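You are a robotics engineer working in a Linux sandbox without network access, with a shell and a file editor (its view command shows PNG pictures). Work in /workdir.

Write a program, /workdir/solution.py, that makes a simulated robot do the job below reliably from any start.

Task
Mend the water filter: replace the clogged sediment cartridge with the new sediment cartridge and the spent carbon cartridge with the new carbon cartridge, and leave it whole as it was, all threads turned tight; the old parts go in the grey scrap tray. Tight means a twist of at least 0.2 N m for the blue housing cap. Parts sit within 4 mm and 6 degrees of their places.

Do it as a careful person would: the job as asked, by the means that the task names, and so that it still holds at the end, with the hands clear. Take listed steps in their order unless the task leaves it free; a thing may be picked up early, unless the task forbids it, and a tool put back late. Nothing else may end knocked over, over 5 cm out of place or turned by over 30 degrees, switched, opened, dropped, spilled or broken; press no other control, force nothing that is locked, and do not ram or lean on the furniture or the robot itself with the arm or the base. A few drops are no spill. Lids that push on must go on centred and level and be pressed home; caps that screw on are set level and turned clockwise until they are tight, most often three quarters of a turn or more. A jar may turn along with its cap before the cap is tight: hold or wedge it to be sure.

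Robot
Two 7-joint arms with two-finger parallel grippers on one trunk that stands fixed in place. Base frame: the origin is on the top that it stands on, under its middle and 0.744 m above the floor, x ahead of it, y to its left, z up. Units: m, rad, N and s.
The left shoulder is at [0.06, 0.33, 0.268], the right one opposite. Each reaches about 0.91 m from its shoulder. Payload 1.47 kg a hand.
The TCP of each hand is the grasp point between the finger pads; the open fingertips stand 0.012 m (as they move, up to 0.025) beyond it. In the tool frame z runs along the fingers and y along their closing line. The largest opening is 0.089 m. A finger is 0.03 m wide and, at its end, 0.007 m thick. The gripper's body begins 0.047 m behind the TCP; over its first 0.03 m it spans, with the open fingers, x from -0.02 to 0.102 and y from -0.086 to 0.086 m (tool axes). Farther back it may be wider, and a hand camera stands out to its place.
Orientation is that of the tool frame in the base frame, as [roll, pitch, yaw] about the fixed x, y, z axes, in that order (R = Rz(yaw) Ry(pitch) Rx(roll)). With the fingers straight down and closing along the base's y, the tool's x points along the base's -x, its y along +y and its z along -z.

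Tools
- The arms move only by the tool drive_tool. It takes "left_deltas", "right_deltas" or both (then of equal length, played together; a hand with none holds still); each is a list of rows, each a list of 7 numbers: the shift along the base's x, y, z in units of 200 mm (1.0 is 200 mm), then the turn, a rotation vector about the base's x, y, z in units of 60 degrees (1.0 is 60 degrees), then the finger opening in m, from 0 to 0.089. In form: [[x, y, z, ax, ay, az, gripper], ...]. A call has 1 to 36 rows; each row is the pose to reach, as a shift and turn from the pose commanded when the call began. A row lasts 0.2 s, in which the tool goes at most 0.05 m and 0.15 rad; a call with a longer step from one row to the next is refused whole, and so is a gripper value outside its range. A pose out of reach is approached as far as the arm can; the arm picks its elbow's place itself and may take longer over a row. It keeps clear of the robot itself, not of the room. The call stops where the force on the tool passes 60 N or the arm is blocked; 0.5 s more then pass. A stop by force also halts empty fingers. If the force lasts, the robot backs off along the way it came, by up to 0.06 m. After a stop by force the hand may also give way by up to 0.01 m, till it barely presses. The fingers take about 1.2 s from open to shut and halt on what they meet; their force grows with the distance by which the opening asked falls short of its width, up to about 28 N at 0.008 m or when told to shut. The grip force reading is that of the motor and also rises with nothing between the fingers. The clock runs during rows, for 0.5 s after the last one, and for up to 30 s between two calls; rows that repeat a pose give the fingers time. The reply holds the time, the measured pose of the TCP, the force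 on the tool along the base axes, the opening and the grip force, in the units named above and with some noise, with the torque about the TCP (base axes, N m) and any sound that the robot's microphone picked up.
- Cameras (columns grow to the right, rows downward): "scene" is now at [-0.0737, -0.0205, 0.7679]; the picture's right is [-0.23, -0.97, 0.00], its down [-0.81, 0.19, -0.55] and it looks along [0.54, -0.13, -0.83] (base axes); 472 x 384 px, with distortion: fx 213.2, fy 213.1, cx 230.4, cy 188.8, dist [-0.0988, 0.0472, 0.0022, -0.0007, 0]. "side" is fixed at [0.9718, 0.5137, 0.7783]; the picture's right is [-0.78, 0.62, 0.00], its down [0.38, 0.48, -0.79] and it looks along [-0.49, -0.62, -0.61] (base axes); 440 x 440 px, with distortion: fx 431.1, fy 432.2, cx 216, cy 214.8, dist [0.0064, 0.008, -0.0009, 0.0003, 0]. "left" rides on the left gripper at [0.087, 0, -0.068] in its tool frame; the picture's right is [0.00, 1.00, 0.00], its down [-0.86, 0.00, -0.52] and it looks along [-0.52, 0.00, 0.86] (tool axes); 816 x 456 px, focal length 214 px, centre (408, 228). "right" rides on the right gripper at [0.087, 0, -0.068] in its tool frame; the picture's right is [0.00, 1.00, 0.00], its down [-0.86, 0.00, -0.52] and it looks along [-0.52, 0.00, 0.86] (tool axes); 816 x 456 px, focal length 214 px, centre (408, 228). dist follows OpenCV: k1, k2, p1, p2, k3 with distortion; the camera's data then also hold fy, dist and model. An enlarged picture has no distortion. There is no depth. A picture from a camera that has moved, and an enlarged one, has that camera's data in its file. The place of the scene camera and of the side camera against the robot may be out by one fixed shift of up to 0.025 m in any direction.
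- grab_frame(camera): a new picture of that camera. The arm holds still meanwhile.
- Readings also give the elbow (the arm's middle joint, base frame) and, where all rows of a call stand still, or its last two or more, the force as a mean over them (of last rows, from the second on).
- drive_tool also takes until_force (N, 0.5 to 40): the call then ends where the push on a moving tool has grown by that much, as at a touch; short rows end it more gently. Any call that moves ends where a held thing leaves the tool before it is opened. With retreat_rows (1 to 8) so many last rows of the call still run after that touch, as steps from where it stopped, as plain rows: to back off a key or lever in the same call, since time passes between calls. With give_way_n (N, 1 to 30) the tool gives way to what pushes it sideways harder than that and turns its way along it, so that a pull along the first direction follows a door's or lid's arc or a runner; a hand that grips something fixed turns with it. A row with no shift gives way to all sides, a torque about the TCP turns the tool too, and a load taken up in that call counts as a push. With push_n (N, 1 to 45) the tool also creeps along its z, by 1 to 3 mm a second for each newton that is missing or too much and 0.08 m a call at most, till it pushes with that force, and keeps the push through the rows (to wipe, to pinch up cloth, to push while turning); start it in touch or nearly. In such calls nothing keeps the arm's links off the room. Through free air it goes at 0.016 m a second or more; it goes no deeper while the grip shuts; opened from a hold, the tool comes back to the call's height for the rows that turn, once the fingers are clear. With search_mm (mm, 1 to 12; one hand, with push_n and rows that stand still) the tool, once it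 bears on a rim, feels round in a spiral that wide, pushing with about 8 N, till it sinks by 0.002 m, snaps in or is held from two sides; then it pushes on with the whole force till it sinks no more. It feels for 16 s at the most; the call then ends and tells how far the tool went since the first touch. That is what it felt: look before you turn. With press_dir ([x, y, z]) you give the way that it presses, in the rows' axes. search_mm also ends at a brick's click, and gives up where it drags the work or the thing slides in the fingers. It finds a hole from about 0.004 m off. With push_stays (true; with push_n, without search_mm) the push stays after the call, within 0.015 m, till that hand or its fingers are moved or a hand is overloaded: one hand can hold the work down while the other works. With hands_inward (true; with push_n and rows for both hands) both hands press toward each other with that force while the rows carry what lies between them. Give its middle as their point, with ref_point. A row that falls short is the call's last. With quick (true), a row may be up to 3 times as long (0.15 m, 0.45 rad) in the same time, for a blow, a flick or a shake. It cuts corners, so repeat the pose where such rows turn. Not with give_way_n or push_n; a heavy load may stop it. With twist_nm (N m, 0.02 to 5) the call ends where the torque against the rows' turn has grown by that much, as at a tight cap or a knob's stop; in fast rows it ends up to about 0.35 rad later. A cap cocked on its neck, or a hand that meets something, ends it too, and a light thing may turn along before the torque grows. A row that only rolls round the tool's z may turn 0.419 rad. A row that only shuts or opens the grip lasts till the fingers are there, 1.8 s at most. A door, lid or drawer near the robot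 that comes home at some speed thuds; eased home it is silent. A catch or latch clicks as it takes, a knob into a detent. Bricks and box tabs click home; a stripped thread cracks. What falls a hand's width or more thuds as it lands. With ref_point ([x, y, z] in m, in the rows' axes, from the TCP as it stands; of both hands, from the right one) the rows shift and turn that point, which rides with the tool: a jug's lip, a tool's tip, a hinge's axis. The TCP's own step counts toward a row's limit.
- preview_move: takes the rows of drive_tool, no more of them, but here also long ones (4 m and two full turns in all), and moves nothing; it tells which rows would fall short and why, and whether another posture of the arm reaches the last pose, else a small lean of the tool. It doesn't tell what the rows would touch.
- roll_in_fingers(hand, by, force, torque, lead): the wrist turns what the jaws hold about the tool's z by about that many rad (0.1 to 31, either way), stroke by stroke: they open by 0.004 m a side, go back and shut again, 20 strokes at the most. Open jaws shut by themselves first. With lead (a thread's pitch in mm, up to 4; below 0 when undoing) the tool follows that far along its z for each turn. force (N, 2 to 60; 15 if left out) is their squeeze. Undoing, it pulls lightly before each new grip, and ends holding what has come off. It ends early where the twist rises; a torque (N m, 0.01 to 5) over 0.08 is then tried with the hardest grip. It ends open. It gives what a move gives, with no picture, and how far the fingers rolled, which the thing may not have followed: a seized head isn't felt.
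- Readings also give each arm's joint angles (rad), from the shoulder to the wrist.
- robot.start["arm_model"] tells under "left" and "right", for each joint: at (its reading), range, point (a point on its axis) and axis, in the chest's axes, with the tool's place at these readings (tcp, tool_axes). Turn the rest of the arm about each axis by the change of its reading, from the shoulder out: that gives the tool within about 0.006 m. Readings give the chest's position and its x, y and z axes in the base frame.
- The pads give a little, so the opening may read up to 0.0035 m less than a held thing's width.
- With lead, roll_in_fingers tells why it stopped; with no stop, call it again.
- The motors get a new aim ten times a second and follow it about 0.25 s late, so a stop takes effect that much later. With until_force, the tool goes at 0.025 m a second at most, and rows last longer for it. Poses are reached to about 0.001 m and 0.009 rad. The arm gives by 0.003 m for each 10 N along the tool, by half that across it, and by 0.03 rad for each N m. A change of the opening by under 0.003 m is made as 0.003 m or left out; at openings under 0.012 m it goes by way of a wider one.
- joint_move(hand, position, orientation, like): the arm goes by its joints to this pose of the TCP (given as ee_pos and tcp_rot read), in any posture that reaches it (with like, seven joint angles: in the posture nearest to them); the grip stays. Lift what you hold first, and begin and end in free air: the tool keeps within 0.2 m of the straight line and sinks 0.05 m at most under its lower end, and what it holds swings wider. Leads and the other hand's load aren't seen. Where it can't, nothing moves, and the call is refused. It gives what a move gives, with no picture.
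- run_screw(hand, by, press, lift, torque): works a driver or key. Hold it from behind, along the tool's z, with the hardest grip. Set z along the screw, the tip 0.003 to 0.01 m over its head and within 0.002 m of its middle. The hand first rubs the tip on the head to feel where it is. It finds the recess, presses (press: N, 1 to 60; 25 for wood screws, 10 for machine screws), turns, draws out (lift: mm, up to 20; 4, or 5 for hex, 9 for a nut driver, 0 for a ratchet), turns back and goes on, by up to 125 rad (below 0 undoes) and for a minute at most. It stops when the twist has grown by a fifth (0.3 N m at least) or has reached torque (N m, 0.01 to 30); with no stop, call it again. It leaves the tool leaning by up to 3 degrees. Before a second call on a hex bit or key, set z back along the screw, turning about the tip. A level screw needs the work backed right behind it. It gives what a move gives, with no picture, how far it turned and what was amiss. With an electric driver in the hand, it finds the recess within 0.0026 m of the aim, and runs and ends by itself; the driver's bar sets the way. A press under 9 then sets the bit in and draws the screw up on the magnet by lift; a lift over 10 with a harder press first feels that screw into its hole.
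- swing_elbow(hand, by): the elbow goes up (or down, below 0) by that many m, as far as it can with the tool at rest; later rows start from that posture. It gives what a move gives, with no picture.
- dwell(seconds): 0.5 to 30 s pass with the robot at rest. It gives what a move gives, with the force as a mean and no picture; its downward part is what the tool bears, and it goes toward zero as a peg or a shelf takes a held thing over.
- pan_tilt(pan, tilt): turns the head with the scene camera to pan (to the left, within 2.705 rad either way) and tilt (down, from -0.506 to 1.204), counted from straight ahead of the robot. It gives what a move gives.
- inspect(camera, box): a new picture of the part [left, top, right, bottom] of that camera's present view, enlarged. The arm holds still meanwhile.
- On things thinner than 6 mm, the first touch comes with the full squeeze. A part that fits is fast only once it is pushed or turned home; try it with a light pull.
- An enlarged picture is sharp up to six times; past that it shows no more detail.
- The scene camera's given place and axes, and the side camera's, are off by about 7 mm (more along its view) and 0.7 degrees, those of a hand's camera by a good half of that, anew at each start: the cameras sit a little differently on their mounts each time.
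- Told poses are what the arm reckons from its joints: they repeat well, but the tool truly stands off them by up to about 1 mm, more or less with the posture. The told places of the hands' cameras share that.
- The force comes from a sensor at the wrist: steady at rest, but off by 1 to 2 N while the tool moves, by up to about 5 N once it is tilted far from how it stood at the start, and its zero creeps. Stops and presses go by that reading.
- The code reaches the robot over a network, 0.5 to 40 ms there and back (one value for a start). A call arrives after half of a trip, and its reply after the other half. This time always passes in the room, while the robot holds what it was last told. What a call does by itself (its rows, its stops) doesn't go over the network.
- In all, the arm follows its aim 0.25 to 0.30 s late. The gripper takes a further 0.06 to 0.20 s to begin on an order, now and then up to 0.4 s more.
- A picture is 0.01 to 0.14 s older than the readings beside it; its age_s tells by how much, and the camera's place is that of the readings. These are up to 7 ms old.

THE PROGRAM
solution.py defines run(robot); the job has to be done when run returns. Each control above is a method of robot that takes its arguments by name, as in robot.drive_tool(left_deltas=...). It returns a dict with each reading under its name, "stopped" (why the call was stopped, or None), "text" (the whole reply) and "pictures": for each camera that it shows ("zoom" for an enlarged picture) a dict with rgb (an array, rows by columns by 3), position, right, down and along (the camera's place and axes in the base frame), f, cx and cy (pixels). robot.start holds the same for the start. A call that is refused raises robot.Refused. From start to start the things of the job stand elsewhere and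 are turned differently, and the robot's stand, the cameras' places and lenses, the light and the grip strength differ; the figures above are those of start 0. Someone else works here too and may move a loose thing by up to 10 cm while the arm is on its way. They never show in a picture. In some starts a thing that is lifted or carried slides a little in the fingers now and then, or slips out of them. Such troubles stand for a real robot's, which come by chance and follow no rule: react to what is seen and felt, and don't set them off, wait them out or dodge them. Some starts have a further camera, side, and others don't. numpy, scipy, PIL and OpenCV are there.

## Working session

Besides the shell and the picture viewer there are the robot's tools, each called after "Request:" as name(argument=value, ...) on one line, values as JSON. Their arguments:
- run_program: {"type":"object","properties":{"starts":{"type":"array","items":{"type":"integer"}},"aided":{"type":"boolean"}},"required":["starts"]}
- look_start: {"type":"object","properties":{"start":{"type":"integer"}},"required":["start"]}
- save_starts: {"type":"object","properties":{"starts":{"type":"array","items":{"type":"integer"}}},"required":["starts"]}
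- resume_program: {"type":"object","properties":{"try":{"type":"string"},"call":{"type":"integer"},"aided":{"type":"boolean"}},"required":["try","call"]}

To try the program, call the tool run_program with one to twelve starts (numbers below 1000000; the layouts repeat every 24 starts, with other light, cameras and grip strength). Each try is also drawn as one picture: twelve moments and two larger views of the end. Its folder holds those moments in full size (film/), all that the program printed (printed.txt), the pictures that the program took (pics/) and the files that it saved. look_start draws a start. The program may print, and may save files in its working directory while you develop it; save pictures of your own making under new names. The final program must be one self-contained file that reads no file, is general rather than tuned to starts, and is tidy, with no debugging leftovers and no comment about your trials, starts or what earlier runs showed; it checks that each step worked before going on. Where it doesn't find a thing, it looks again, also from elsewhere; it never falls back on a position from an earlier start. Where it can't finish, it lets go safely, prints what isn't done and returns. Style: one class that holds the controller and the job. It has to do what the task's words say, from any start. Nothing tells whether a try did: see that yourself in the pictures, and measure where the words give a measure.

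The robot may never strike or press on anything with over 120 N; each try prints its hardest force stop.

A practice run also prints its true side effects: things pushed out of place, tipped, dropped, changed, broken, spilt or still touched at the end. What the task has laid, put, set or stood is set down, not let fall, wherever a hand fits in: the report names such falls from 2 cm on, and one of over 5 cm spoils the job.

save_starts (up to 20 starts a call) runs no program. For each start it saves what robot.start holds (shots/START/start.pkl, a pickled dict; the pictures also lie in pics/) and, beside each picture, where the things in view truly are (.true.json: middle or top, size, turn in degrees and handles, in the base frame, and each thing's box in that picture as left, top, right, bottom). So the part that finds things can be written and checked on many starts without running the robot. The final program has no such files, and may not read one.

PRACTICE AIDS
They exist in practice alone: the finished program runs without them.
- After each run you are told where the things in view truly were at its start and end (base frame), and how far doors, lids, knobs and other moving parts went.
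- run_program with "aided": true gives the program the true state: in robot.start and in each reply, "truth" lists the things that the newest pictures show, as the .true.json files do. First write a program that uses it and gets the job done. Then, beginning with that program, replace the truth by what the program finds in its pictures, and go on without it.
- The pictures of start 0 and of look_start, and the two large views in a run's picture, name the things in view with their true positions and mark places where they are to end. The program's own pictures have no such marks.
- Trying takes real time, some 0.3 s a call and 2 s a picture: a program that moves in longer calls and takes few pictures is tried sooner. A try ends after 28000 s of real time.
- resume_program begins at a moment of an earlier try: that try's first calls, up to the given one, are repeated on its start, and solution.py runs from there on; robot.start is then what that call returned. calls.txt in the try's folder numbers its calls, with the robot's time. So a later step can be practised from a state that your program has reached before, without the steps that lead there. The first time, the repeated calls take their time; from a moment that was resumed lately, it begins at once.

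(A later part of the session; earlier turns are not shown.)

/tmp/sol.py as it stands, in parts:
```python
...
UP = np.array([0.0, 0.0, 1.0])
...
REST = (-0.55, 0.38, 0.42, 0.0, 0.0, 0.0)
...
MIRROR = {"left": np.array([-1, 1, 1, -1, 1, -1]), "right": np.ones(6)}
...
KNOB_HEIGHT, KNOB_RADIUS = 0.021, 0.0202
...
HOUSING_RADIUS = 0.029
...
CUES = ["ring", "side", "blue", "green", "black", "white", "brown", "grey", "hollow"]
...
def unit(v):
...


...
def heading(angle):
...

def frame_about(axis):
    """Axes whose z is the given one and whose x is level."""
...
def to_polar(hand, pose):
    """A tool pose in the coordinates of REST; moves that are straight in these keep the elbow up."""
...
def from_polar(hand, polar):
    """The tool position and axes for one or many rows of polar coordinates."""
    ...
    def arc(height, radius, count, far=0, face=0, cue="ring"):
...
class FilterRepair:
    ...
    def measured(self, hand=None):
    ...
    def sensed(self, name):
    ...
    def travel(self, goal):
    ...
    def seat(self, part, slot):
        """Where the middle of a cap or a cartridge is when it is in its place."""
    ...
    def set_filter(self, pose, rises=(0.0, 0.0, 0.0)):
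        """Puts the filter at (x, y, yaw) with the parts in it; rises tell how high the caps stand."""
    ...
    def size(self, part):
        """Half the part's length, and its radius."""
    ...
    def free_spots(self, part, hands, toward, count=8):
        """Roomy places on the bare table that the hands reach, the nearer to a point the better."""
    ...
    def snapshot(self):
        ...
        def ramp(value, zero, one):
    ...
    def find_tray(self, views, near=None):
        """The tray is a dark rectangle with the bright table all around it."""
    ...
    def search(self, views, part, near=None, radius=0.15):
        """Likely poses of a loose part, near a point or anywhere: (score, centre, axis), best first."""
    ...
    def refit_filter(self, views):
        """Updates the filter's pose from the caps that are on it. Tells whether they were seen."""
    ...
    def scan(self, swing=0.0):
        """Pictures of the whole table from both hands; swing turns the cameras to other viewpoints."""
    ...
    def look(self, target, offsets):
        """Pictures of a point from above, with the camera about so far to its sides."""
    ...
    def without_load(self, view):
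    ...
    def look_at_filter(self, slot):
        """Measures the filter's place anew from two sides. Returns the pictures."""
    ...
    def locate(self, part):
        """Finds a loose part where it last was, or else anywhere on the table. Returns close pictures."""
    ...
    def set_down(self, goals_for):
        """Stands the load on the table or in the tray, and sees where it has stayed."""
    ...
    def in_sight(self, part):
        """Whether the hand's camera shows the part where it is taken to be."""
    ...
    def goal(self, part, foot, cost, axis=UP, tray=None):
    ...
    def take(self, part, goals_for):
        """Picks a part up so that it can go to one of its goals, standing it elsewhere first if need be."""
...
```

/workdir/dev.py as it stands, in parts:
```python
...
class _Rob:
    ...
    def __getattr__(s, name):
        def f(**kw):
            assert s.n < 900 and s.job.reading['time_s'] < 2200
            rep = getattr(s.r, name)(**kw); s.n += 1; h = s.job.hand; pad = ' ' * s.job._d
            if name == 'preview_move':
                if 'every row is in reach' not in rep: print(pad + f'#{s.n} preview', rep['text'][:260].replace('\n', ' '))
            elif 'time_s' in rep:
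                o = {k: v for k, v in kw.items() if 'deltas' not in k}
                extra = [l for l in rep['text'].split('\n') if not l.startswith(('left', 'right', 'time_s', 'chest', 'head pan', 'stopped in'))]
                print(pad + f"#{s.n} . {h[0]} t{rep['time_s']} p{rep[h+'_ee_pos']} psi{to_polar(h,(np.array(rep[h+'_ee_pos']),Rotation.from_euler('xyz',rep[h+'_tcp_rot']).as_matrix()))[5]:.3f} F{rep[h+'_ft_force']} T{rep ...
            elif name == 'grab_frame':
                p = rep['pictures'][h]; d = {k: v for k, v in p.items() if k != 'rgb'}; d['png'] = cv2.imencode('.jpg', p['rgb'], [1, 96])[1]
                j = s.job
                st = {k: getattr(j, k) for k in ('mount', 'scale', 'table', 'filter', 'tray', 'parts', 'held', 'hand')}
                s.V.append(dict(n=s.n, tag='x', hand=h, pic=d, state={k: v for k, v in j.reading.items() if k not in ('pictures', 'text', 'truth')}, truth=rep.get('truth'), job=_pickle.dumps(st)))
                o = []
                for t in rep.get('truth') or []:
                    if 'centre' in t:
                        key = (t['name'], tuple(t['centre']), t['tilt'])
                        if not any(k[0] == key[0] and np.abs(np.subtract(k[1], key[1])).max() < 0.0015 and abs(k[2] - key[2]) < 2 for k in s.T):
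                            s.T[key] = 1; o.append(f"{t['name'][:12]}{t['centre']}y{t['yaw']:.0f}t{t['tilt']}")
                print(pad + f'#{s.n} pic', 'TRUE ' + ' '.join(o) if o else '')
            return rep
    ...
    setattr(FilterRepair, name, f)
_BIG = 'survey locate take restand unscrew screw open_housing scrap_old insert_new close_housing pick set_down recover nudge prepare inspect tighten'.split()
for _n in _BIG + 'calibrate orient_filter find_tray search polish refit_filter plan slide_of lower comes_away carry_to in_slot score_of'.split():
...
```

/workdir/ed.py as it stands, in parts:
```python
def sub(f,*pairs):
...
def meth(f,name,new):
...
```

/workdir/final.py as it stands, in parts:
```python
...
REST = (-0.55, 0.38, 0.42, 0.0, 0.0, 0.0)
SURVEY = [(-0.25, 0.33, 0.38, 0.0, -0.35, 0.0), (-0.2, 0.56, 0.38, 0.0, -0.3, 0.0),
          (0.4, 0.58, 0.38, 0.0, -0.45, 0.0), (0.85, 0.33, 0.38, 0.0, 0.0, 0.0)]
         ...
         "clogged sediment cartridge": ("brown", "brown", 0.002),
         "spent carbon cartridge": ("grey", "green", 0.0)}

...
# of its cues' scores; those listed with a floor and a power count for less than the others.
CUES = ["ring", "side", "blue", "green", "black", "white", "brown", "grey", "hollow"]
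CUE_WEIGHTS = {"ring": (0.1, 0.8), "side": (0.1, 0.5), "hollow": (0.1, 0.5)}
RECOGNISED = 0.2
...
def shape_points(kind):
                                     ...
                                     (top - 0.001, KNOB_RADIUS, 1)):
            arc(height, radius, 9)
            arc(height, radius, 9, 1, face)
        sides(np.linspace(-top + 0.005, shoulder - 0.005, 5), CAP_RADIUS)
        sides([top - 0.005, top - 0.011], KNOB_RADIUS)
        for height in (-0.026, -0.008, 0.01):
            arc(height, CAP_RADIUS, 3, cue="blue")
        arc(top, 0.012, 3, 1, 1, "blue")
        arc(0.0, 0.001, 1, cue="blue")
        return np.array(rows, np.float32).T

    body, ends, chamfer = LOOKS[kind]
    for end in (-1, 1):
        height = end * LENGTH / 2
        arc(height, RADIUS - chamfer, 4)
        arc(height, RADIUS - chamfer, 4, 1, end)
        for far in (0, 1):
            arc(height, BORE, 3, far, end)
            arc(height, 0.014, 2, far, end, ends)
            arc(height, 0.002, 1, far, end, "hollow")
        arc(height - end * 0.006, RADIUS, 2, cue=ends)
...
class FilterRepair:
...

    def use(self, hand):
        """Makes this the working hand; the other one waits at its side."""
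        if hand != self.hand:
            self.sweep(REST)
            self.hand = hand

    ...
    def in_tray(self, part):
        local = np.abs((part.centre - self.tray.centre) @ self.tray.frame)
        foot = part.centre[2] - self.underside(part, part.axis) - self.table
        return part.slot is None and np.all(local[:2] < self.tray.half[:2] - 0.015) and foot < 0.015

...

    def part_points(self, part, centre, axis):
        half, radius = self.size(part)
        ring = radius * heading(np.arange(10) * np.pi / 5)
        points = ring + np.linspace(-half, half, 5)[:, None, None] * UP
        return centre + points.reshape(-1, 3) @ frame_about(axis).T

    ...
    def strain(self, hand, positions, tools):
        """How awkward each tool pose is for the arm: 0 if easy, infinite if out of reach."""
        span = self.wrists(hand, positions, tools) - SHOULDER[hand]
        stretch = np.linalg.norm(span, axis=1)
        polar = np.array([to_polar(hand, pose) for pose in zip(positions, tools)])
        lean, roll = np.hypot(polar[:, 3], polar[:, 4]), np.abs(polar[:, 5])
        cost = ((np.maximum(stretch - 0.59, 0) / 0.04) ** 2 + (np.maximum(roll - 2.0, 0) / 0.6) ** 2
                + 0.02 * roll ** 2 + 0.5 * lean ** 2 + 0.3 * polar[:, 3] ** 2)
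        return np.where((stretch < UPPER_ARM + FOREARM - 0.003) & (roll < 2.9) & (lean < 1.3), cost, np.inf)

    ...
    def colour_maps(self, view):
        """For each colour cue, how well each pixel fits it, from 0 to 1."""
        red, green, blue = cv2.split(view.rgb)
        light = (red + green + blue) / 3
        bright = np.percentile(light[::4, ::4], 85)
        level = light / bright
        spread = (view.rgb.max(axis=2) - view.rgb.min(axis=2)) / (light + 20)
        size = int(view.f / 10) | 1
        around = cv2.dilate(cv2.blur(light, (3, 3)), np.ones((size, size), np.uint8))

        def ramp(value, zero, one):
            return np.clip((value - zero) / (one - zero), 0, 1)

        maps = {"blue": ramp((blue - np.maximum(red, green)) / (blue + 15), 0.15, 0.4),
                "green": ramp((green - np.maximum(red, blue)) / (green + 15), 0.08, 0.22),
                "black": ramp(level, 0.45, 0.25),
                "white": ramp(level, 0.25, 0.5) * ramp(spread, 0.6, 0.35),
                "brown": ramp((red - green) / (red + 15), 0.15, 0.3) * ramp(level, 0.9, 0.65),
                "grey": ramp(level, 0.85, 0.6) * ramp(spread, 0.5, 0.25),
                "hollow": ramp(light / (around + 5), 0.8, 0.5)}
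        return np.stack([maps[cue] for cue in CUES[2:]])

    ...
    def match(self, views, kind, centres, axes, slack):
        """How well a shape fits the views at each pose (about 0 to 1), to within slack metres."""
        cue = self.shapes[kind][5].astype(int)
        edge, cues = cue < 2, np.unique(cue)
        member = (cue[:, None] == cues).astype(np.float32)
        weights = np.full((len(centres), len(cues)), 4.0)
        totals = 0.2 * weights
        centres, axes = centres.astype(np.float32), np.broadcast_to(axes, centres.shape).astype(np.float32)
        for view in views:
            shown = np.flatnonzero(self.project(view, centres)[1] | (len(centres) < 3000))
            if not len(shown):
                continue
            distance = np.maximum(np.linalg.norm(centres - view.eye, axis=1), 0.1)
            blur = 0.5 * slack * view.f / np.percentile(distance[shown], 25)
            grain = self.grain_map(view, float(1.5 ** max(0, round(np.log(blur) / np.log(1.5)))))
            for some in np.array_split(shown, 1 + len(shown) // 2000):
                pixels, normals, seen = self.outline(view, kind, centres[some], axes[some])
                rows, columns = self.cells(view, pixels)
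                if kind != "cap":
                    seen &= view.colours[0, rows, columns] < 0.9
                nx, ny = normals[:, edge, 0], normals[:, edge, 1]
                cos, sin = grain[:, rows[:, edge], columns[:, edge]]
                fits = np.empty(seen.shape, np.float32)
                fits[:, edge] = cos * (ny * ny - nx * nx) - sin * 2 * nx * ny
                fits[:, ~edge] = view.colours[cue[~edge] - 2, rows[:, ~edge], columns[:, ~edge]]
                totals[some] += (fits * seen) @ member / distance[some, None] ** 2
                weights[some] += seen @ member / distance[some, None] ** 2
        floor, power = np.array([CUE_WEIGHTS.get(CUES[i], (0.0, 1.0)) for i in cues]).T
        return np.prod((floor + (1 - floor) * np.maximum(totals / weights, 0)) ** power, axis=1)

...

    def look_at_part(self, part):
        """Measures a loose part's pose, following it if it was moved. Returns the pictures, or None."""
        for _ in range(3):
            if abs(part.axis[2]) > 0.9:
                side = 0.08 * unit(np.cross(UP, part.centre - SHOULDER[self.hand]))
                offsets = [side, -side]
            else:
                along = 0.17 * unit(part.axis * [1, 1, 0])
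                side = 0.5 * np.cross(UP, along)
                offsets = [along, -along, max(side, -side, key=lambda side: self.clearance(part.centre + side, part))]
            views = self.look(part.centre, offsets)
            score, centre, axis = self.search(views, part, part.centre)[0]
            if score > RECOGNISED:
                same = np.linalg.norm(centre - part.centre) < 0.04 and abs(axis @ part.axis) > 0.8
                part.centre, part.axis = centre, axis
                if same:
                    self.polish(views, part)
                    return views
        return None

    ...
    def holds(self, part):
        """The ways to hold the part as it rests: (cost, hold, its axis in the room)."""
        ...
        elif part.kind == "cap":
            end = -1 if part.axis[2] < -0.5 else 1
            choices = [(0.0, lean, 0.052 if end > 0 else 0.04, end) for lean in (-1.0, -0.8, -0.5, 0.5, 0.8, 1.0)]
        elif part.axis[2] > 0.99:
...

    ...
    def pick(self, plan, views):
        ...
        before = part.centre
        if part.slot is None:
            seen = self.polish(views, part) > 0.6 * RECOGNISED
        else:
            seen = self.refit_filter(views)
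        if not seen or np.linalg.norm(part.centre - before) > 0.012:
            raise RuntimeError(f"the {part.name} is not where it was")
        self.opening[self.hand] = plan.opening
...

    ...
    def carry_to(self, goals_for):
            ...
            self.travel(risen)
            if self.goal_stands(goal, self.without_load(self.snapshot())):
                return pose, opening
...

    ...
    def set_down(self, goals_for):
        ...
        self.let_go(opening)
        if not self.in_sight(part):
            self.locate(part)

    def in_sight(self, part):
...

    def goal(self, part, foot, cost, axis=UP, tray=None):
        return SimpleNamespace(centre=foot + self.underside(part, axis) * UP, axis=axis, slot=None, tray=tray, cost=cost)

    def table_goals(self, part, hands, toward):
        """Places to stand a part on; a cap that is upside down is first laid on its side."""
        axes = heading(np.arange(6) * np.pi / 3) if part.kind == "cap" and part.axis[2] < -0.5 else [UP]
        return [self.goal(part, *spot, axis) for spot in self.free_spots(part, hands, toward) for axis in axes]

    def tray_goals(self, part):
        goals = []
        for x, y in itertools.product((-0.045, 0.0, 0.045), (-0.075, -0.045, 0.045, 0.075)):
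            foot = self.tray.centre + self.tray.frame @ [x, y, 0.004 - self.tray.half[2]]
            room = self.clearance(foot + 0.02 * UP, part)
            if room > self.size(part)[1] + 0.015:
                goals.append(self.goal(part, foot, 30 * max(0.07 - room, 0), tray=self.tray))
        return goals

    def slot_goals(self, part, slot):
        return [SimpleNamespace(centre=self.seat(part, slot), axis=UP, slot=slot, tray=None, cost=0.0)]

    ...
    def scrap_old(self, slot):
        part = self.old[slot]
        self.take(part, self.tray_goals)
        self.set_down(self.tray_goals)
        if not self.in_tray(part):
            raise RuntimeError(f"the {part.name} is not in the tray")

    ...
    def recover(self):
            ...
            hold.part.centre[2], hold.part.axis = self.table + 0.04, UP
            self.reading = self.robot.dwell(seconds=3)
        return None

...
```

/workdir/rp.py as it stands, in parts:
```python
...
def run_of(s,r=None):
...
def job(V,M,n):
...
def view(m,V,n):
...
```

View /workdir/v/a.png

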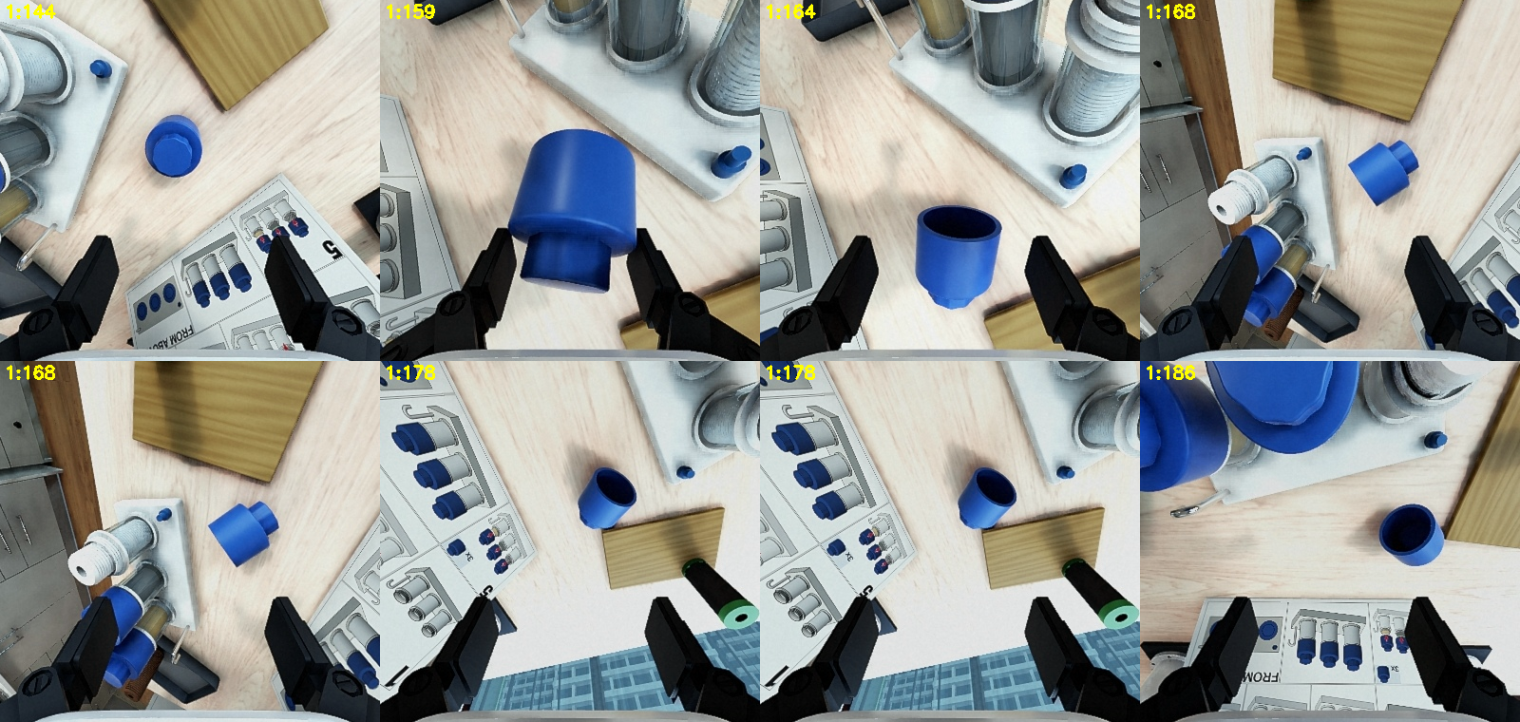

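```bash
cd /workdir && python3 - <<'E'
from ed import *
sub('00','''"spent carbon cartridge": ("grey", "green", 0.0)''','''"spent carbon cartridge": ("grey", "olive", 0.0)''',
'''"brown", "grey", "hollow"]''','''"brown", "grey", "olive", "hollow", "inside", "outside"]''',
'''"hollow": (0.1, 0.5)}''','''"hollow": (0.1, 0.5)}''',
'''        arc(0.0, 0.001, 1, cue="blue")
''','''        arc(0.0, 0.001, 1, cue="blue")
        for far in (0, 1):
            arc(-top, HOUSING_RADIUS, 4, far, -1)
            arc(-top, 0.01, 2, far, -1, "inside")
''',
'''SURVEY = [(''','''REST_JOINTS = [0.3, -0.3, -0.85, 2.0, -0.2, 1.5, 0.2]
SURVEY = [(''')
sub('00',''', "inside", "outside"]''',''', "inside"]''')
sub('30','''        maps = {"blue": ramp((blue - np.maximum(red, green)) / (blue + 15), 0.15, 0.4),
''','''        bluish = ramp((blue - np.maximum(red, green)) / (blue + 15), 0.15, 0.4)
        maps = {"blue": bluish,
                "inside": ramp(blue / (cv2.dilate(blue * bluish, np.ones((4 * size, 4 * size), np.uint8)) + 5), 0.6, 0.4),
                "olive": ramp((green - blue) / (green + 15), 0.12, 0.27) * ramp(np.abs(green - 1.1 * red) / (green + 15), 0.3, 0.18),
''',
'''        totals = 0.2 * weights
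''','''        totals = np.where(cues == CUES.index("inside"), 1.0, 0.2) * weights
''')
meth('20','underside','''
    def profile(self, part):
        """Heights on the part's axis, and its radii there."""
        half, radius = self.size(part)
        if part.kind != "cap":
            return np.linspace(-half, half, 5), np.full(5, radius)
        return (np.array([-half, -half / 3, half - KNOB_HEIGHT * self.scale, half]),
                np.array([radius] * 3 + [KNOB_RADIUS * self.scale]))

    def underside(self, part, axis):
        """How far the part's lowest point is below its middle."""
        heights, radii = self.profile(part)
        return np.max(radii * np.hypot(axis[..., :1], axis[..., 1:2]) - heights * axis[..., 2:], axis=-1)
''')
meth('20','part_points','''
    def part_points(self, part, centre, axis):
        rings = [height * UP + radius * heading(np.arange(10) * np.pi / 5) for height, radius in zip(*self.profile(part))]
        return centre + np.concatenate(rings) @ frame_about(axis).T
''')
sub('20','''        cost = ((np.maximum(stretch - 0.59, 0) / 0.04) ** 2 + (np.maximum(roll - 2.0, 0) / 0.6) ** 2
                + 0.02 * roll ** 2 + 0.5 * lean ** 2 + 0.3 * polar[:, 3] ** 2)''','''        cost = ((np.maximum(np.abs(stretch - 0.405) - 0.185, 0) / 0.04) ** 2 + (np.maximum(roll - 2.0, 0) / 0.6) ** 2
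                + 0.02 * roll ** 2 + 0.5 * lean ** 2 + (0.3 + 2 * np.maximum(-polar[:, 4], 0)) * polar[:, 3] ** 2)''')
meth('70','table_goals','''
    def table_goals(self, part, hands, toward):
        """Places to stand a part on. A cap may be tipped onto its rim, or from its knob onto its side."""
        ways, around = [(0.0, UP)], heading(np.arange(6) * np.pi / 3)
        if part.kind == "cap" and part.axis[2] < -0.8:
            ways = [(0.0, axis) for axis in unit(around - 0.55 * UP)]
        elif part.kind == "cap" and part.axis[2] < 0.3:
            ways += [(0.5, axis) for axis in unit(UP + 0.35 * around)]
        return [self.goal(part, spot, cost + extra, axis)
                for spot, cost in self.free_spots(part, hands, toward) for extra, axis in ways]
''')
sub('60','''            end = -1 if part.axis[2] < -0.5 else 1
            choices = [(0.0, lean, 0.052 if end > 0 else 0.04, end) for lean in (-1.0, -0.8, -0.5, 0.5, 0.8, 1.0)]''',
'''            leans, bite, end = ((0.3, 0.55, 0.8), 0.035, -1) if part.axis[2] < -0.8 else ((0.6, 1.0, 1.25, 1.45), 0.054, 1)
            choices = [(0.0, side * lean, bite, end) for lean in leans for side in (-1, 1)]''')
meth('60','goal_stands','''
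    def goal_stands(self, goal):
        """Whether the housing under the load is still where the goal took it to be."""
        before, part, pose = self.filter, self.held.part, self.measured()
        if self.refit_filter([self.without_load(self.snapshot())]):
            if np.linalg.norm(self.seat(part, goal.slot) - goal.centre) < 0.004:
                self.set_filter(before)
                return True
        self.look_at_filter(goal.slot)
        if np.linalg.norm(self.seat(part, goal.slot) - goal.centre) > 0.002:
            return False
        self.travel(pose)
        return True
''')
sub('60','''if self.goal_stands(goal, self.without_load(self.snapshot())):''','''if goal.slot is None or self.goal_stands(goal):''',
'''        if not self.in_sight(part):
            self.locate(part)
''','''        stayed = self.in_sight(part)
        self.unwind()
        if not stayed:
            self.locate(part)
''')
sub('70','''    def goal(self, part, foot, cost, axis=UP, tray=None):
        return SimpleNamespace(centre=foot + self.underside(part, axis) * UP, axis=axis, slot=None, tray=tray, cost=cost)''',
'''    def goal(self, part, foot, cost, axis=UP):
        return SimpleNamespace(centre=foot + self.underside(part, axis) * UP, axis=axis, slot=None, cost=cost)''',
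''', 0), tray=self.tray))''',''', 0)))''','slot=slot, tray=None, cost','slot=slot, cost',
'''        self.take(part, self.tray_goals)
        self.set_down(self.tray_goals)
''','''        if part.slot is None:
            self.look_at_tray()
        self.take(part, self.tray_goals)
        self.set_down(self.tray_goals)
        self.look_at_tray()
''',
'''            self.reading = self.robot.dwell(seconds=3)
        return None''','''            self.reading = self.robot.dwell(seconds=3)
        return self.unwind()''')
sub('50','''    def look_at_part(self, part):''','''    def look_at_tray(self):
        along = 0.07 * self.tray.frame[:, 1]
        tray = self.find_tray(self.look(self.tray.centre + 0.08 * UP, [along, -along]), self.tray.centre)
        tray = tray or self.find_tray(self.scan())
        if tray is None:
            raise RuntimeError("the tray was not found again")
        self.tray = tray

    def look_at_part(self, part):''')
sub('10','''    def use(self, hand):''','''    def unwind(self):
        """Where the wrist has turned over, goes up and back to the posture of REST by the joints."""
        if abs(self.sensed("joint angles")[4]) < 1.7:
            return
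        start = to_polar(self.hand, self.measured())
        self.travel(from_polar(self.hand, np.array([start[0], 0.46, 0.44, *start[3:]])))
        position, tool = from_polar(self.hand, np.array(REST) * MIRROR[self.hand])
        self.reading = self.robot.joint_move(hand=self.hand, position=position.tolist(), like=REST_JOINTS,
                                             orientation=Rotation.from_matrix(tool).as_euler("xyz").tolist())
        self.aim[self.hand] = self.measured()

    def use(self, hand):''')
s=open('dev.py').read()
s=s.replace("w{rep[h+'_width']} g","q5={rep[h+'_joint angles'][4]:.1f} w{rep[h+'_width']} g").replace("prepare inspect tighten'","prepare inspect tighten unwind'")
open('dev.py','w').write(s)
E
cat > t12.py <<'E'
# offline search test: t12.py start:part:n,n,n
from rp import *
for a in sys.argv[1:]:
    s,k,ns=a.split(':'); V,M=run_of(*s.split('@')); ns=list(map(int,ns.split(',')))
    m=job(V,M,ns[-1]); vs=[view(m,V,n) for n in ns]; p=m.parts[int(k)]
    R=m.search(vs,p,p.centre); print(a,p.name)
    for r in R[:4]: print('   %.3f'%r[0],r[1].round(3),r[2].round(2))
E
python3 t12.py 1:0:144,148 1:0:168,178,181 9:0:146,151 9:6:291 19:6:281 4:6:219
```

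```text
1:0:144,148 sediment housing's cap
   0.619 [ 0.428 -0.13   0.04 ] [-0.09  0.09  0.99]
   0.609 [ 0.426 -0.127  0.036] [ 0.05 -0.13  0.99]
   0.594 [ 0.426 -0.126  0.031] [ 0.04 -0.18  0.98]
   0.585 [ 0.425 -0.125  0.027] [-0.1   0.13  0.99]
1:0:168,178,181 sediment housing's cap
   0.632 [ 0.42  -0.144  0.027] [-0.65 -0.64 -0.42]
   0.564 [ 0.569 -0.012  0.188] [-0.08 -0.34  0.94]
   0.356 [ 0.429 -0.135  0.035] [0.17 0.46 0.87]
   0.355 [ 0.429 -0.134  0.036] [0.18 0.45 0.88]
9:0:146,151 sediment housing's cap
   0.625 [0.463 0.089 0.029] [ 0.09 -0.15  0.98]
   0.621 [0.462 0.087 0.03 ] [ 0.06 -0.1   0.99]
   0.611 [0.463 0.088 0.036] [ 0.03 -0.09  1.  ]
   0.606 [0.467 0.086 0.033] [-0.12  0.06  0.99]
9:6:291 spent carbon cartridge
   0.539 [0.624 0.385 0.051] [-0.03 -0.03  1.  ]
   0.352 [0.583 0.351 0.047] [0.51 0.54 0.67]
   0.330 [0.574 0.392 0.063] [-0.78  0.14 -0.61]
   0.169 [0.58  0.354 0.051] [-0.46 -0.77  0.44]
19:6:281 spent carbon cartridge
   0.565 [0.521 0.371 0.061] [-0.04 -0.02  1.  ]
   0.243 [0.466 0.342 0.047] [-0.22 -0.88  0.41]
   0.242 [0.469 0.342 0.052] [ 0.21  0.89 -0.4 ]
   0.238 [0.467 0.341 0.048] [-0.17 -0.88  0.44]
4:6:219 spent carbon cartridge
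   0.655 [0.548 0.299 0.071] [ 0.26 -0.05  0.96]
   0.435 [0.509 0.299 0.065] [ 0.69 -0.04  0.72]
   0.305 [0.478 0.301 0.072] [ 0.95 -0.06  0.32]
   0.275 [0.474 0.298 0.054] [0.92 0.01 0.4 ]
```

```bash
cd /workdir && ls && wc -l src/*.py && cat mk.sh && cat lg.sh
```

```text
base.py
data
dev.py
ds.py
e1.py
ed.py
exp1.py
exp2.py
exp3.py
exp4.py
exp5.py
exp6.py
final.py
h.py
lg.sh
m2.py
mk.sh
mont.py
pics
rp.py
runs
shots
solution.py
src
src_b1
src_old
start0
t1.py
t10.py
t11.py
t12.py
t2.py
t3.py
t4.py
t5.py
t6.py
t7.py
t8.py
t9.py
tab.py
v
  215 src/00_head.py
  162 src/10_motion.py
  156 src/20_model.py
  197 src/30_vision.py
  192 src/40_find.py
  132 src/50_look.py
  229 src/60_handle.py
  241 src/70_job.py
 1524 total
#!/bin/bash
cd /workdir; cat src/*.py > final.py; if [ "$1" = final ]; then cp final.py solution.py; else cat final.py dev.py $1 > solution.py; fi; python3 -c "import ast;ast.parse(open('solution.py').read())"; wc -l final.py
#!/bin/bash
# lg.sh START : high level log of latest run of that start
d=$(ls -d /workdir/runs/*_start$1 | tail -1); grep -v "^ *#[0-9]* \. " $d/log.txt | grep -v 'pic $' | sed -E 's/ +/ /2g; s/ cartridge//g; s/ housing.s//g; s/([^0-9])0\./\1./g' | cut -c1-${2:-200}
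```

```bash
cd /workdir && cat src/00_head.py src/10_motion.py
```

```text
"""Replaces the sediment and carbon cartridges of a three stage water filter.

The hand cameras find the parts by matching the outlines of turned shapes in several views.
Grasps and paths are chosen against a model of what stands on the table, and each step is
checked by sight or touch before the next one begins.
"""
import itertools
import warnings
from types import SimpleNamespace

import cv2
import numpy as np
from scipy.optimize import least_squares
from scipy.spatial.transform import Rotation

# The robot (m, rad).
SHOULDER = {"left": np.array([0.06, 0.33, 0.268]), "right": np.array([0.06, -0.33, 0.268])}
OTHER = {"left": "right", "right": "left"}
UPPER_ARM, FOREARM = 0.298, 0.351
WRIST_BACK, WRIST_ASIDE = 0.247, 0.076
WIDEST = 0.089
HAND_CAMERA = np.array([0.087, 0.0, -0.068])
UP = np.array([0.0, 0.0, 1.0])
FINGERS_DOWN = np.diag([1.0, -1.0, -1.0])

# Poses of the right hand, mirrored for the left: azimuth and distance from the shoulder, height,
# lean to the side, lean inward, and roll (0 with the camera pointing outward).
REST = (-0.55, 0.38, 0.42, 0.0, 0.0, 0.0)
REST_JOINTS = [0.3, -0.3, -0.85, 2.0, -0.2, 1.5, 0.2]
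SURVEY = [(-0.25, 0.33, 0.38, 0.0, -0.35, 0.0), (-0.2, 0.56, 0.38, 0.0, -0.3, 0.0),
          (0.4, 0.58, 0.38, 0.0, -0.45, 0.0), (0.85, 0.33, 0.38, 0.0, 0.0, 0.0)]
MIRROR = {"left": np.array([-1, 1, 1, -1, 1, -1]), "right": np.ones(6)}

# The parts' proportions (m); all are multiplied by the scale measured on the filter.
LENGTH, RADIUS, BORE = 0.120, 0.0221, 0.0074
CAP_HEIGHT, CAP_RADIUS = 0.068, 0.0323
KNOB_HEIGHT, KNOB_RADIUS = 0.021, 0.0202
SPACING = 0.0843
SEAT_HEIGHT, RIM_HEIGHT, CAP_MIDDLE = 0.031, 0.122, 0.145
HOUSING_RADIUS = 0.029
INLET = (-0.36, 0.04, 0.052)

# The other things on the table (m).
TRAY_HALF_SIZES, LEAFLET_HEIGHT = (0.102, 0.131, 0.018), 0.275

# The thread's rise per radian and in all (m); the twist that counts as tight, and that aimed at (N m).
THREAD_LEAD, THREAD_DEPTH = 0.004 / (2 * np.pi), 0.008
TIGHT, FIRM = 0.25, 0.45

# How deep a knob is gripped (m), and how far the wrist rolls to each side in a stroke (rad).
KNOB_BITE, STROKE = 0.016, 2.3

# How far a part may have slid down in the fingers and still be held (m).
SAG = 0.016

# How the cartridges look: the colour of the body, that of the ends, and the ends' chamfer.
LOOKS = {"new sediment cartridge": ("white", "white", 0.002),
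         "new carbon cartridge": ("black", "green", 0.0),
         "clogged sediment cartridge": ("brown", "brown", 0.002),
         "spent carbon cartridge": ("grey", "olive", 0.0)}

# What a shape is recognised by: two kinds of edges, then colours. A shape's score is the product
# of its cues' scores; those listed with a floor and a power count for less than the others.
CUES = ["ring", "side", "blue", "green", "black", "white", "brown", "grey", "olive", "hollow", "inside"]
CUE_WEIGHTS = {"ring": (0.1, 0.8), "side": (0.1, 0.5), "hollow": (0.1, 0.5)}
RECOGNISED = 0.2

# The table map: its corner, cell size and cell counts along x and y.
MAP_CORNER, MAP_CELL, MAP_SHAPE = np.array([-0.1, -0.8]), 0.004, (290, 400)


def unit(v):
    return v / np.maximum(np.linalg.norm(v, axis=-1, keepdims=True), 1e-9)


def turn(rotvec):
    return Rotation.from_rotvec(rotvec).as_matrix()


def rotvec(matrix):
    return Rotation.from_matrix(matrix).as_rotvec()


def heading(angle):
    return np.stack([np.cos(angle), np.sin(angle), 0 * angle], axis=-1)


def frame_about(axis):
    """Axes whose z is the given one and whose x is level."""
    x = unit(np.cross(UP, axis) + [1e-6, 0, 0])
    return np.column_stack([x, np.cross(axis, x), axis])


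def to_polar(hand, pose):
    """A tool pose in the coordinates of REST; moves that are straight in these keep the elbow up."""
    position, tool = pose
    x, y, _ = position - SHOULDER[hand]
    local = turn(-np.arctan2(y, x) * UP) @ tool
    lean = unit(np.cross(-UP, local[:, 2])) * np.arccos(np.clip(-local[2, 2], -1, 1))
    camera = turn(-lean) @ local[:, 0]
    return np.array([np.arctan2(y, x), np.hypot(x, y), position[2], *lean[:2], np.arctan2(camera[1], camera[0])])


def from_polar(hand, polar):
    """The tool position and axes for one or many rows of polar coordinates."""
    azimuth, distance, height, side, inward, roll = (polar[..., i:i + 1] for i in range(6))
    position = SHOULDER[hand] * [1, 1, 0] + distance * heading(azimuth[..., 0]) + height * UP
    lean = np.concatenate([side, inward, 0 * side], axis=-1)
    return position, turn(azimuth * UP) @ turn(lean) @ turn(roll * UP) @ FINGERS_DOWN


def solid(centre, frame, half_sizes, radius=0.0, wall=0.0):
    """A box whose upright edges are rounded out by radius; with a wall it is open at both ends."""
    return SimpleNamespace(centre=centre, frame=frame, half=np.array(half_sizes), radius=radius, wall=wall)


def distance_to(body, points):
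    """The signed distance of points from a solid."""
    local = (points - body.centre).reshape(-1, 3) @ body.frame
    x, y, z = (np.abs(local) - body.half).T
    aside = np.hypot(np.maximum(x, 0), np.maximum(y, 0)) + np.minimum(np.maximum(x, y), 0) - body.radius
    if body.wall:
        aside = np.maximum(aside, -aside - body.wall)
    outside = np.hypot(np.maximum(aside, 0), np.maximum(z, 0))
    return (outside + np.minimum(np.maximum(aside, z), 0)).reshape(points.shape[:-1])


def cell_distances(mask):
    """For each cell of the map, how far it is from the nearest one outside the mask."""
    return cv2.distanceTransform(mask.astype(np.uint8), cv2.DIST_L2, 5) * MAP_CELL


def lattice(*ranges):
    return np.stack(np.meshgrid(*ranges, indexing="ij"), axis=-1)


def fingertip(width):
    """How far the fingertips stand beyond the TCP; they swing out as the jaws close."""
    return np.sqrt(0.055 ** 2 - ((width - 0.018) / 2) ** 2) - 0.030


def hand_boxes(width):
    """The hand as boxes (x, y and z ranges in tool axes): first the jaws, then the body."""
    tip, gap = fingertip(width), width / 2
    jaw = [((-0.015, 0.015), (gap, gap + 0.008), (tip - 0.02, tip)),
           ((-0.015, 0.015), (gap, gap + 0.014), (tip - 0.045, tip - 0.02)),
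           ((-0.015, 0.015), (gap, gap + 0.028), (tip - 0.056, tip - 0.045)),
           ((-0.016, 0.016), (0.0, gap + 0.041), (-0.08, tip - 0.056))]
    return jaw + [(x, (-y[1], -y[0]), z) for x, y, z in jaw] + [
        ((-0.022, 0.04), (-0.05, 0.05), (-0.077, -0.047)),
        ((-0.04, 0.04), (-0.055, 0.055), (-0.14, -0.077)),
        ((0.04, 0.112), (-0.024, 0.024), (-0.12, -0.05)),
        ((-0.042, 0.042), (-0.042, 0.042), (-0.28, -0.14))]


def hand_points(width):
    """Points on the surface of the fingers, and points on that of the rest of the hand."""
    shells = []
    for box in hand_boxes(width):
        grid = lattice(*[np.linspace(low, high, 2 + int((high - low) / 0.0199)) for low, high in box])
        shell = np.ones(grid.shape[:3], bool)
        shell[1:-1, 1:-1, 1:-1] = False
        shells.append(grid[shell])
    return np.concatenate(shells[0:3] + shells[4:7]), np.concatenate(shells[3:4] + shells[7:])[::2]


def shape_points(kind):
    """Sample points of a part's outline and colours, one column each.

    The rows are: height on the axis, radius, place on the arc (-1 to 1), whether it is the
    far arc, the end that must face the camera (or 0), and the index of its cue in CUES.
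    """
    rows = []

    def arc(height, radius, count, far=0, face=0, cue="ring"):
        for place in np.linspace(-1, 1, 2 * count + 1)[1::2]:
            rows.append((height, radius, place, far, face, CUES.index(cue)))

    def sides(heights, radius):
        rows.extend((h, radius, place, 0, 0, CUES.index("side")) for h in heights for place in (-1, 1))

    if kind == "cap":
        top = CAP_HEIGHT / 2
        shoulder = top - KNOB_HEIGHT
        for height, radius, face in ((-top, CAP_RADIUS, -1), (shoulder - 0.001, CAP_RADIUS, 1),
                                     (top - 0.001, KNOB_RADIUS, 1)):
            arc(height, radius, 9)
            arc(height, radius, 9, 1, face)
        sides(np.linspace(-top + 0.005, shoulder - 0.005, 5), CAP_RADIUS)
        sides([top - 0.005, top - 0.011], KNOB_RADIUS)
        for height in (-0.026, -0.008, 0.01):
            arc(height, CAP_RADIUS, 3, cue="blue")
        arc(top, 0.012, 3, 1, 1, "blue")
        arc(0.0, 0.001, 1, cue="blue")
        for far in (0, 1):
            arc(-top, HOUSING_RADIUS, 4, far, -1)
            arc(-top, 0.01, 2, far, -1, "inside")
        return np.array(rows, np.float32).T

    body, ends, chamfer = LOOKS[kind]
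    for end in (-1, 1):
        height = end * LENGTH / 2
        arc(height, RADIUS - chamfer, 4)
        arc(height, RADIUS - chamfer, 4, 1, end)
        for far in (0, 1):
            arc(height, BORE, 3, far, end)
            arc(height, 0.014, 2, far, end, ends)
            arc(height, 0.002, 1, far, end, "hollow")
        arc(height - end * 0.006, RADIUS, 2, cue=ends)
    sides(np.linspace(-0.05, 0.05, 6), RADIUS - 0.0005)
    for height in (-0.035, 0.0, 0.035):
        arc(height, RADIUS, 2, cue=body)
    return np.array(rows, np.float32).T


class FilterRepair:
    """The controller of both arms, and the job. A RuntimeError means that a step went wrong."""

    def __init__(self, robot):
        self.robot = robot
        self.reading = robot.start
        self.random = np.random.default_rng(0)
        self.opening = {hand: WIDEST for hand in SHOULDER}
        self.mount = {hand: np.zeros(6) for hand in SHOULDER}
        self.shapes = {kind: shape_points(kind) for kind in ["cap", *LOOKS]}
        self.hand = "left"
        self.aim = {hand: self.measured(hand) for hand in SHOULDER}
        self.held = None
        self.scale, self.table = 1.03, 0.0
        self.filter = self.tray = None
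        self.leaflet = self.plain = np.ones(MAP_SHAPE)

        def part(name, kind, slot):
            return SimpleNamespace(name=name, kind=kind, slot=slot, centre=None, axis=UP)

        self.caps = [part(f"{stage} housing's cap", "cap", slot)
                     for slot, stage in enumerate(("sediment", "carbon", "resin"))]
        self.new = [part(kind, kind, None) for kind in list(LOOKS)[:2]]
        self.old = [part(kind, kind, slot) for slot, kind in enumerate(list(LOOKS)[2:])]
        self.parts = self.caps + self.new + self.old

    # ------------------------------------------------------------------ moving the working hand

    def measured(self, hand=None):
        hand = hand or self.hand
        return (np.array(self.reading[hand + "_ee_pos"]),
                Rotation.from_euler("xyz", self.reading[hand + "_tcp_rot"]).as_matrix())

    def sensed(self, name):
        return np.array(self.reading[f"{self.hand}_{name}"])

    def rows_to(self, hand, poses):
        position, tool = self.aim[hand]
        return [[*(p - position) / 0.2, *rotvec(r @ tool.T) * 3 / np.pi, self.opening[hand]] for p, r in poses]

    def send(self, rows, **options):
        """One call of drive_tool. Keeps track of the commanded pose and tells whether it was stopped."""
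        rows = np.array(rows, float)
        self.reading = self.robot.drive_tool(**{self.hand + "_deltas": rows.tolist()}, **options)
        stopped = self.reading["stopped"] is not None
        position, tool = self.aim[self.hand]
        position, tool = position + 0.2 * rows[-1, :3], turn(rows[-1, 3:6] * np.pi / 3) @ tool
        reached, axes = self.measured()
        trust = 1.0 if stopped or "push_n" in options or np.linalg.norm(reached - position) > 0.004 else 0.25
        self.aim[self.hand] = position + trust * (reached - position), turn(trust * rotvec(axes @ tool.T)) @ tool
        if self.held and self.sensed("width") < self.held.width - 0.012:
            raise RuntimeError(f"the {self.held.part.name} slipped out of the fingers")
        return stopped

    def drive(self, poses, **options):
        return self.send(self.rows_to(self.hand, poses), **options)

    def follow(self, poses):
        for first in range(0, len(poses), 20):
            if self.drive(poses[first:first + 20]):
                raise RuntimeError(f"the arm was stopped: {self.reading['stopped']}")
            if np.linalg.norm(self.measured()[0] - poses[first:first + 20][-1][0]) > 0.008:
                raise RuntimeError("the arm fell short of its aim")

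    def move(self, position, tool=None, step=0.03, **options):
        """Goes straight to a pose, by step metres a row. Tells whether it was stopped."""
        start, axes = self.aim[self.hand]
        swing = np.zeros(3) if tool is None else rotvec(tool @ axes.T)
        count = 1 + int(max(np.linalg.norm(position - start) / step, np.linalg.norm(swing) / 0.12))
        shares = np.linspace(0, 1, min(count, 36) + 1)[1:]
        return self.drive([(start + s * (position - start), turn(s * swing) @ axes) for s in shares], **options)

    def shift(self, offset, **options):
        return self.move(self.aim[self.hand][0] + offset, **options)

    def pause(self, **options):
        return self.drive([self.aim[self.hand]] * 3, **options)

    def grip(self, opening):
        self.opening[self.hand] = min(opening, WIDEST)
        self.pause()

    def spin(self, angle, step, lead=0.0, **options):
        """Rolls the upright tool anticlockwise, by step radians a row, rising by lead metres a radian."""
        angles = np.linspace(0, angle, 2 + int(abs(angle) / step))[1:37]
        return self.send([[0, 0, a * lead / 0.2, 0, 0, a * 3 / np.pi, self.opening[self.hand]] for a in angles],
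                         **options)

    @staticmethod
    def polar_path(hand, corners, step=0.04, angle=0.125):
        """Poses along straight lines in polar coordinates, no more than step and angle apart."""
        rows = [corners[-1][None]]
        for end, start in zip(corners[::-1], corners[-2::-1]):
            positions, tools = from_polar(hand, np.linspace(start, end, 11))
            shifts = np.linalg.norm(np.diff(positions, axis=0), axis=1)
            swings = np.linalg.norm(rotvec(tools[1:] @ tools[:-1].transpose(0, 2, 1)), axis=1)
            count = int(np.ceil(10 * max(shifts.max() / step, swings.max() / angle) - 0.01))
            rows.insert(0, np.linspace(start, end, count, endpoint=False))
        rows = np.concatenate(rows)
        return from_polar(hand, rows[min(1, len(rows) - 1):])

    def route(self, hand, start, goal, hold=None):
        """The corners, in polar coordinates, of a short way between two poses that keeps clear."""
        start, goal = to_polar(hand, start), to_polar(hand, goal)
        ways = []
        for height, limit in itertools.product(np.arange(0.1, 0.51, 0.05), (1.0, 0.62, 0.54, 0.44)):
            corners = [start, start.copy(), goal.copy(), goal]
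            for corner in corners[1:3]:
                corner[1:3] = min(corner[1], limit), max(corner[2], height)
            positions, tools = self.polar_path(hand, corners, 0.025, 0.25)
            gaps = np.min(self.gaps(hand, positions, tools, hold.width if hold else WIDEST, hold), axis=0)
            stretch = np.linalg.norm(self.wrists(hand, positions, tools) - SHOULDER[hand], axis=1)
            cost = np.sum(1 + (np.maximum(0.045 - gaps, 0) / 0.008) ** 2 + (np.maximum(stretch - 0.63, 0) / 0.003) ** 2)
            ways.append((gaps.min() < -0.002, cost, corners))
            if gaps.min() > 0.045 and stretch.max() < 0.63:
                break
        blocked, _, corners = min(ways, key=lambda way: way[:2])
        return None if blocked else corners

    def travel(self, goal):
        corners = self.route(self.hand, self.measured(), goal, self.held)
        if corners is None:
            raise RuntimeError("there is no free way for the arm")
        self.follow(list(zip(*self.polar_path(self.hand, corners))))

    def sweep(self, polar):
        """Goes to REST or to a pose of SURVEY, keeping above everything on the table."""
        goal = np.array(polar) * MIRROR[self.hand]
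        if self.tray:
            return self.travel(from_polar(self.hand, goal))
        start = to_polar(self.hand, self.measured())
        raised = np.array([start[0], min(start[1], 0.58), max(start[2], goal[2]), *start[3:]])
        return self.follow(list(zip(*self.polar_path(self.hand, [start, raised, goal]))))

    def unwind(self):
        """Where the wrist has turned over, goes up and back to the posture of REST by the joints."""
        if abs(self.sensed("joint angles")[4]) < 1.7:
            return
        start = to_polar(self.hand, self.measured())
        self.travel(from_polar(self.hand, np.array([start[0], 0.46, 0.44, *start[3:]])))
        position, tool = from_polar(self.hand, np.array(REST) * MIRROR[self.hand])
        self.reading = self.robot.joint_move(hand=self.hand, position=position.tolist(), like=REST_JOINTS,
                                             orientation=Rotation.from_matrix(tool).as_euler("xyz").tolist())
        self.aim[self.hand] = self.measured()

    def use(self, hand):
        """Makes this the working hand; the other one waits at its side."""
        if hand != self.hand:
            self.sweep(REST)
            self.hand = hand

    def in_reach(self, hand, corners):
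        """Asks the robot whether the hand can follow the polar corners from where it is."""
        for spacing in (0.08, 0.12, 0.2, 0.4):
            poses = list(zip(*self.polar_path(hand, corners, spacing, 4 * spacing)))
            if len(poses) <= 36:
                break
        try:
            return "every row is in reach" in self.robot.preview_move(**{hand + "_deltas": self.rows_to(hand, poses)})
        except self.robot.Refused:
            return False
```

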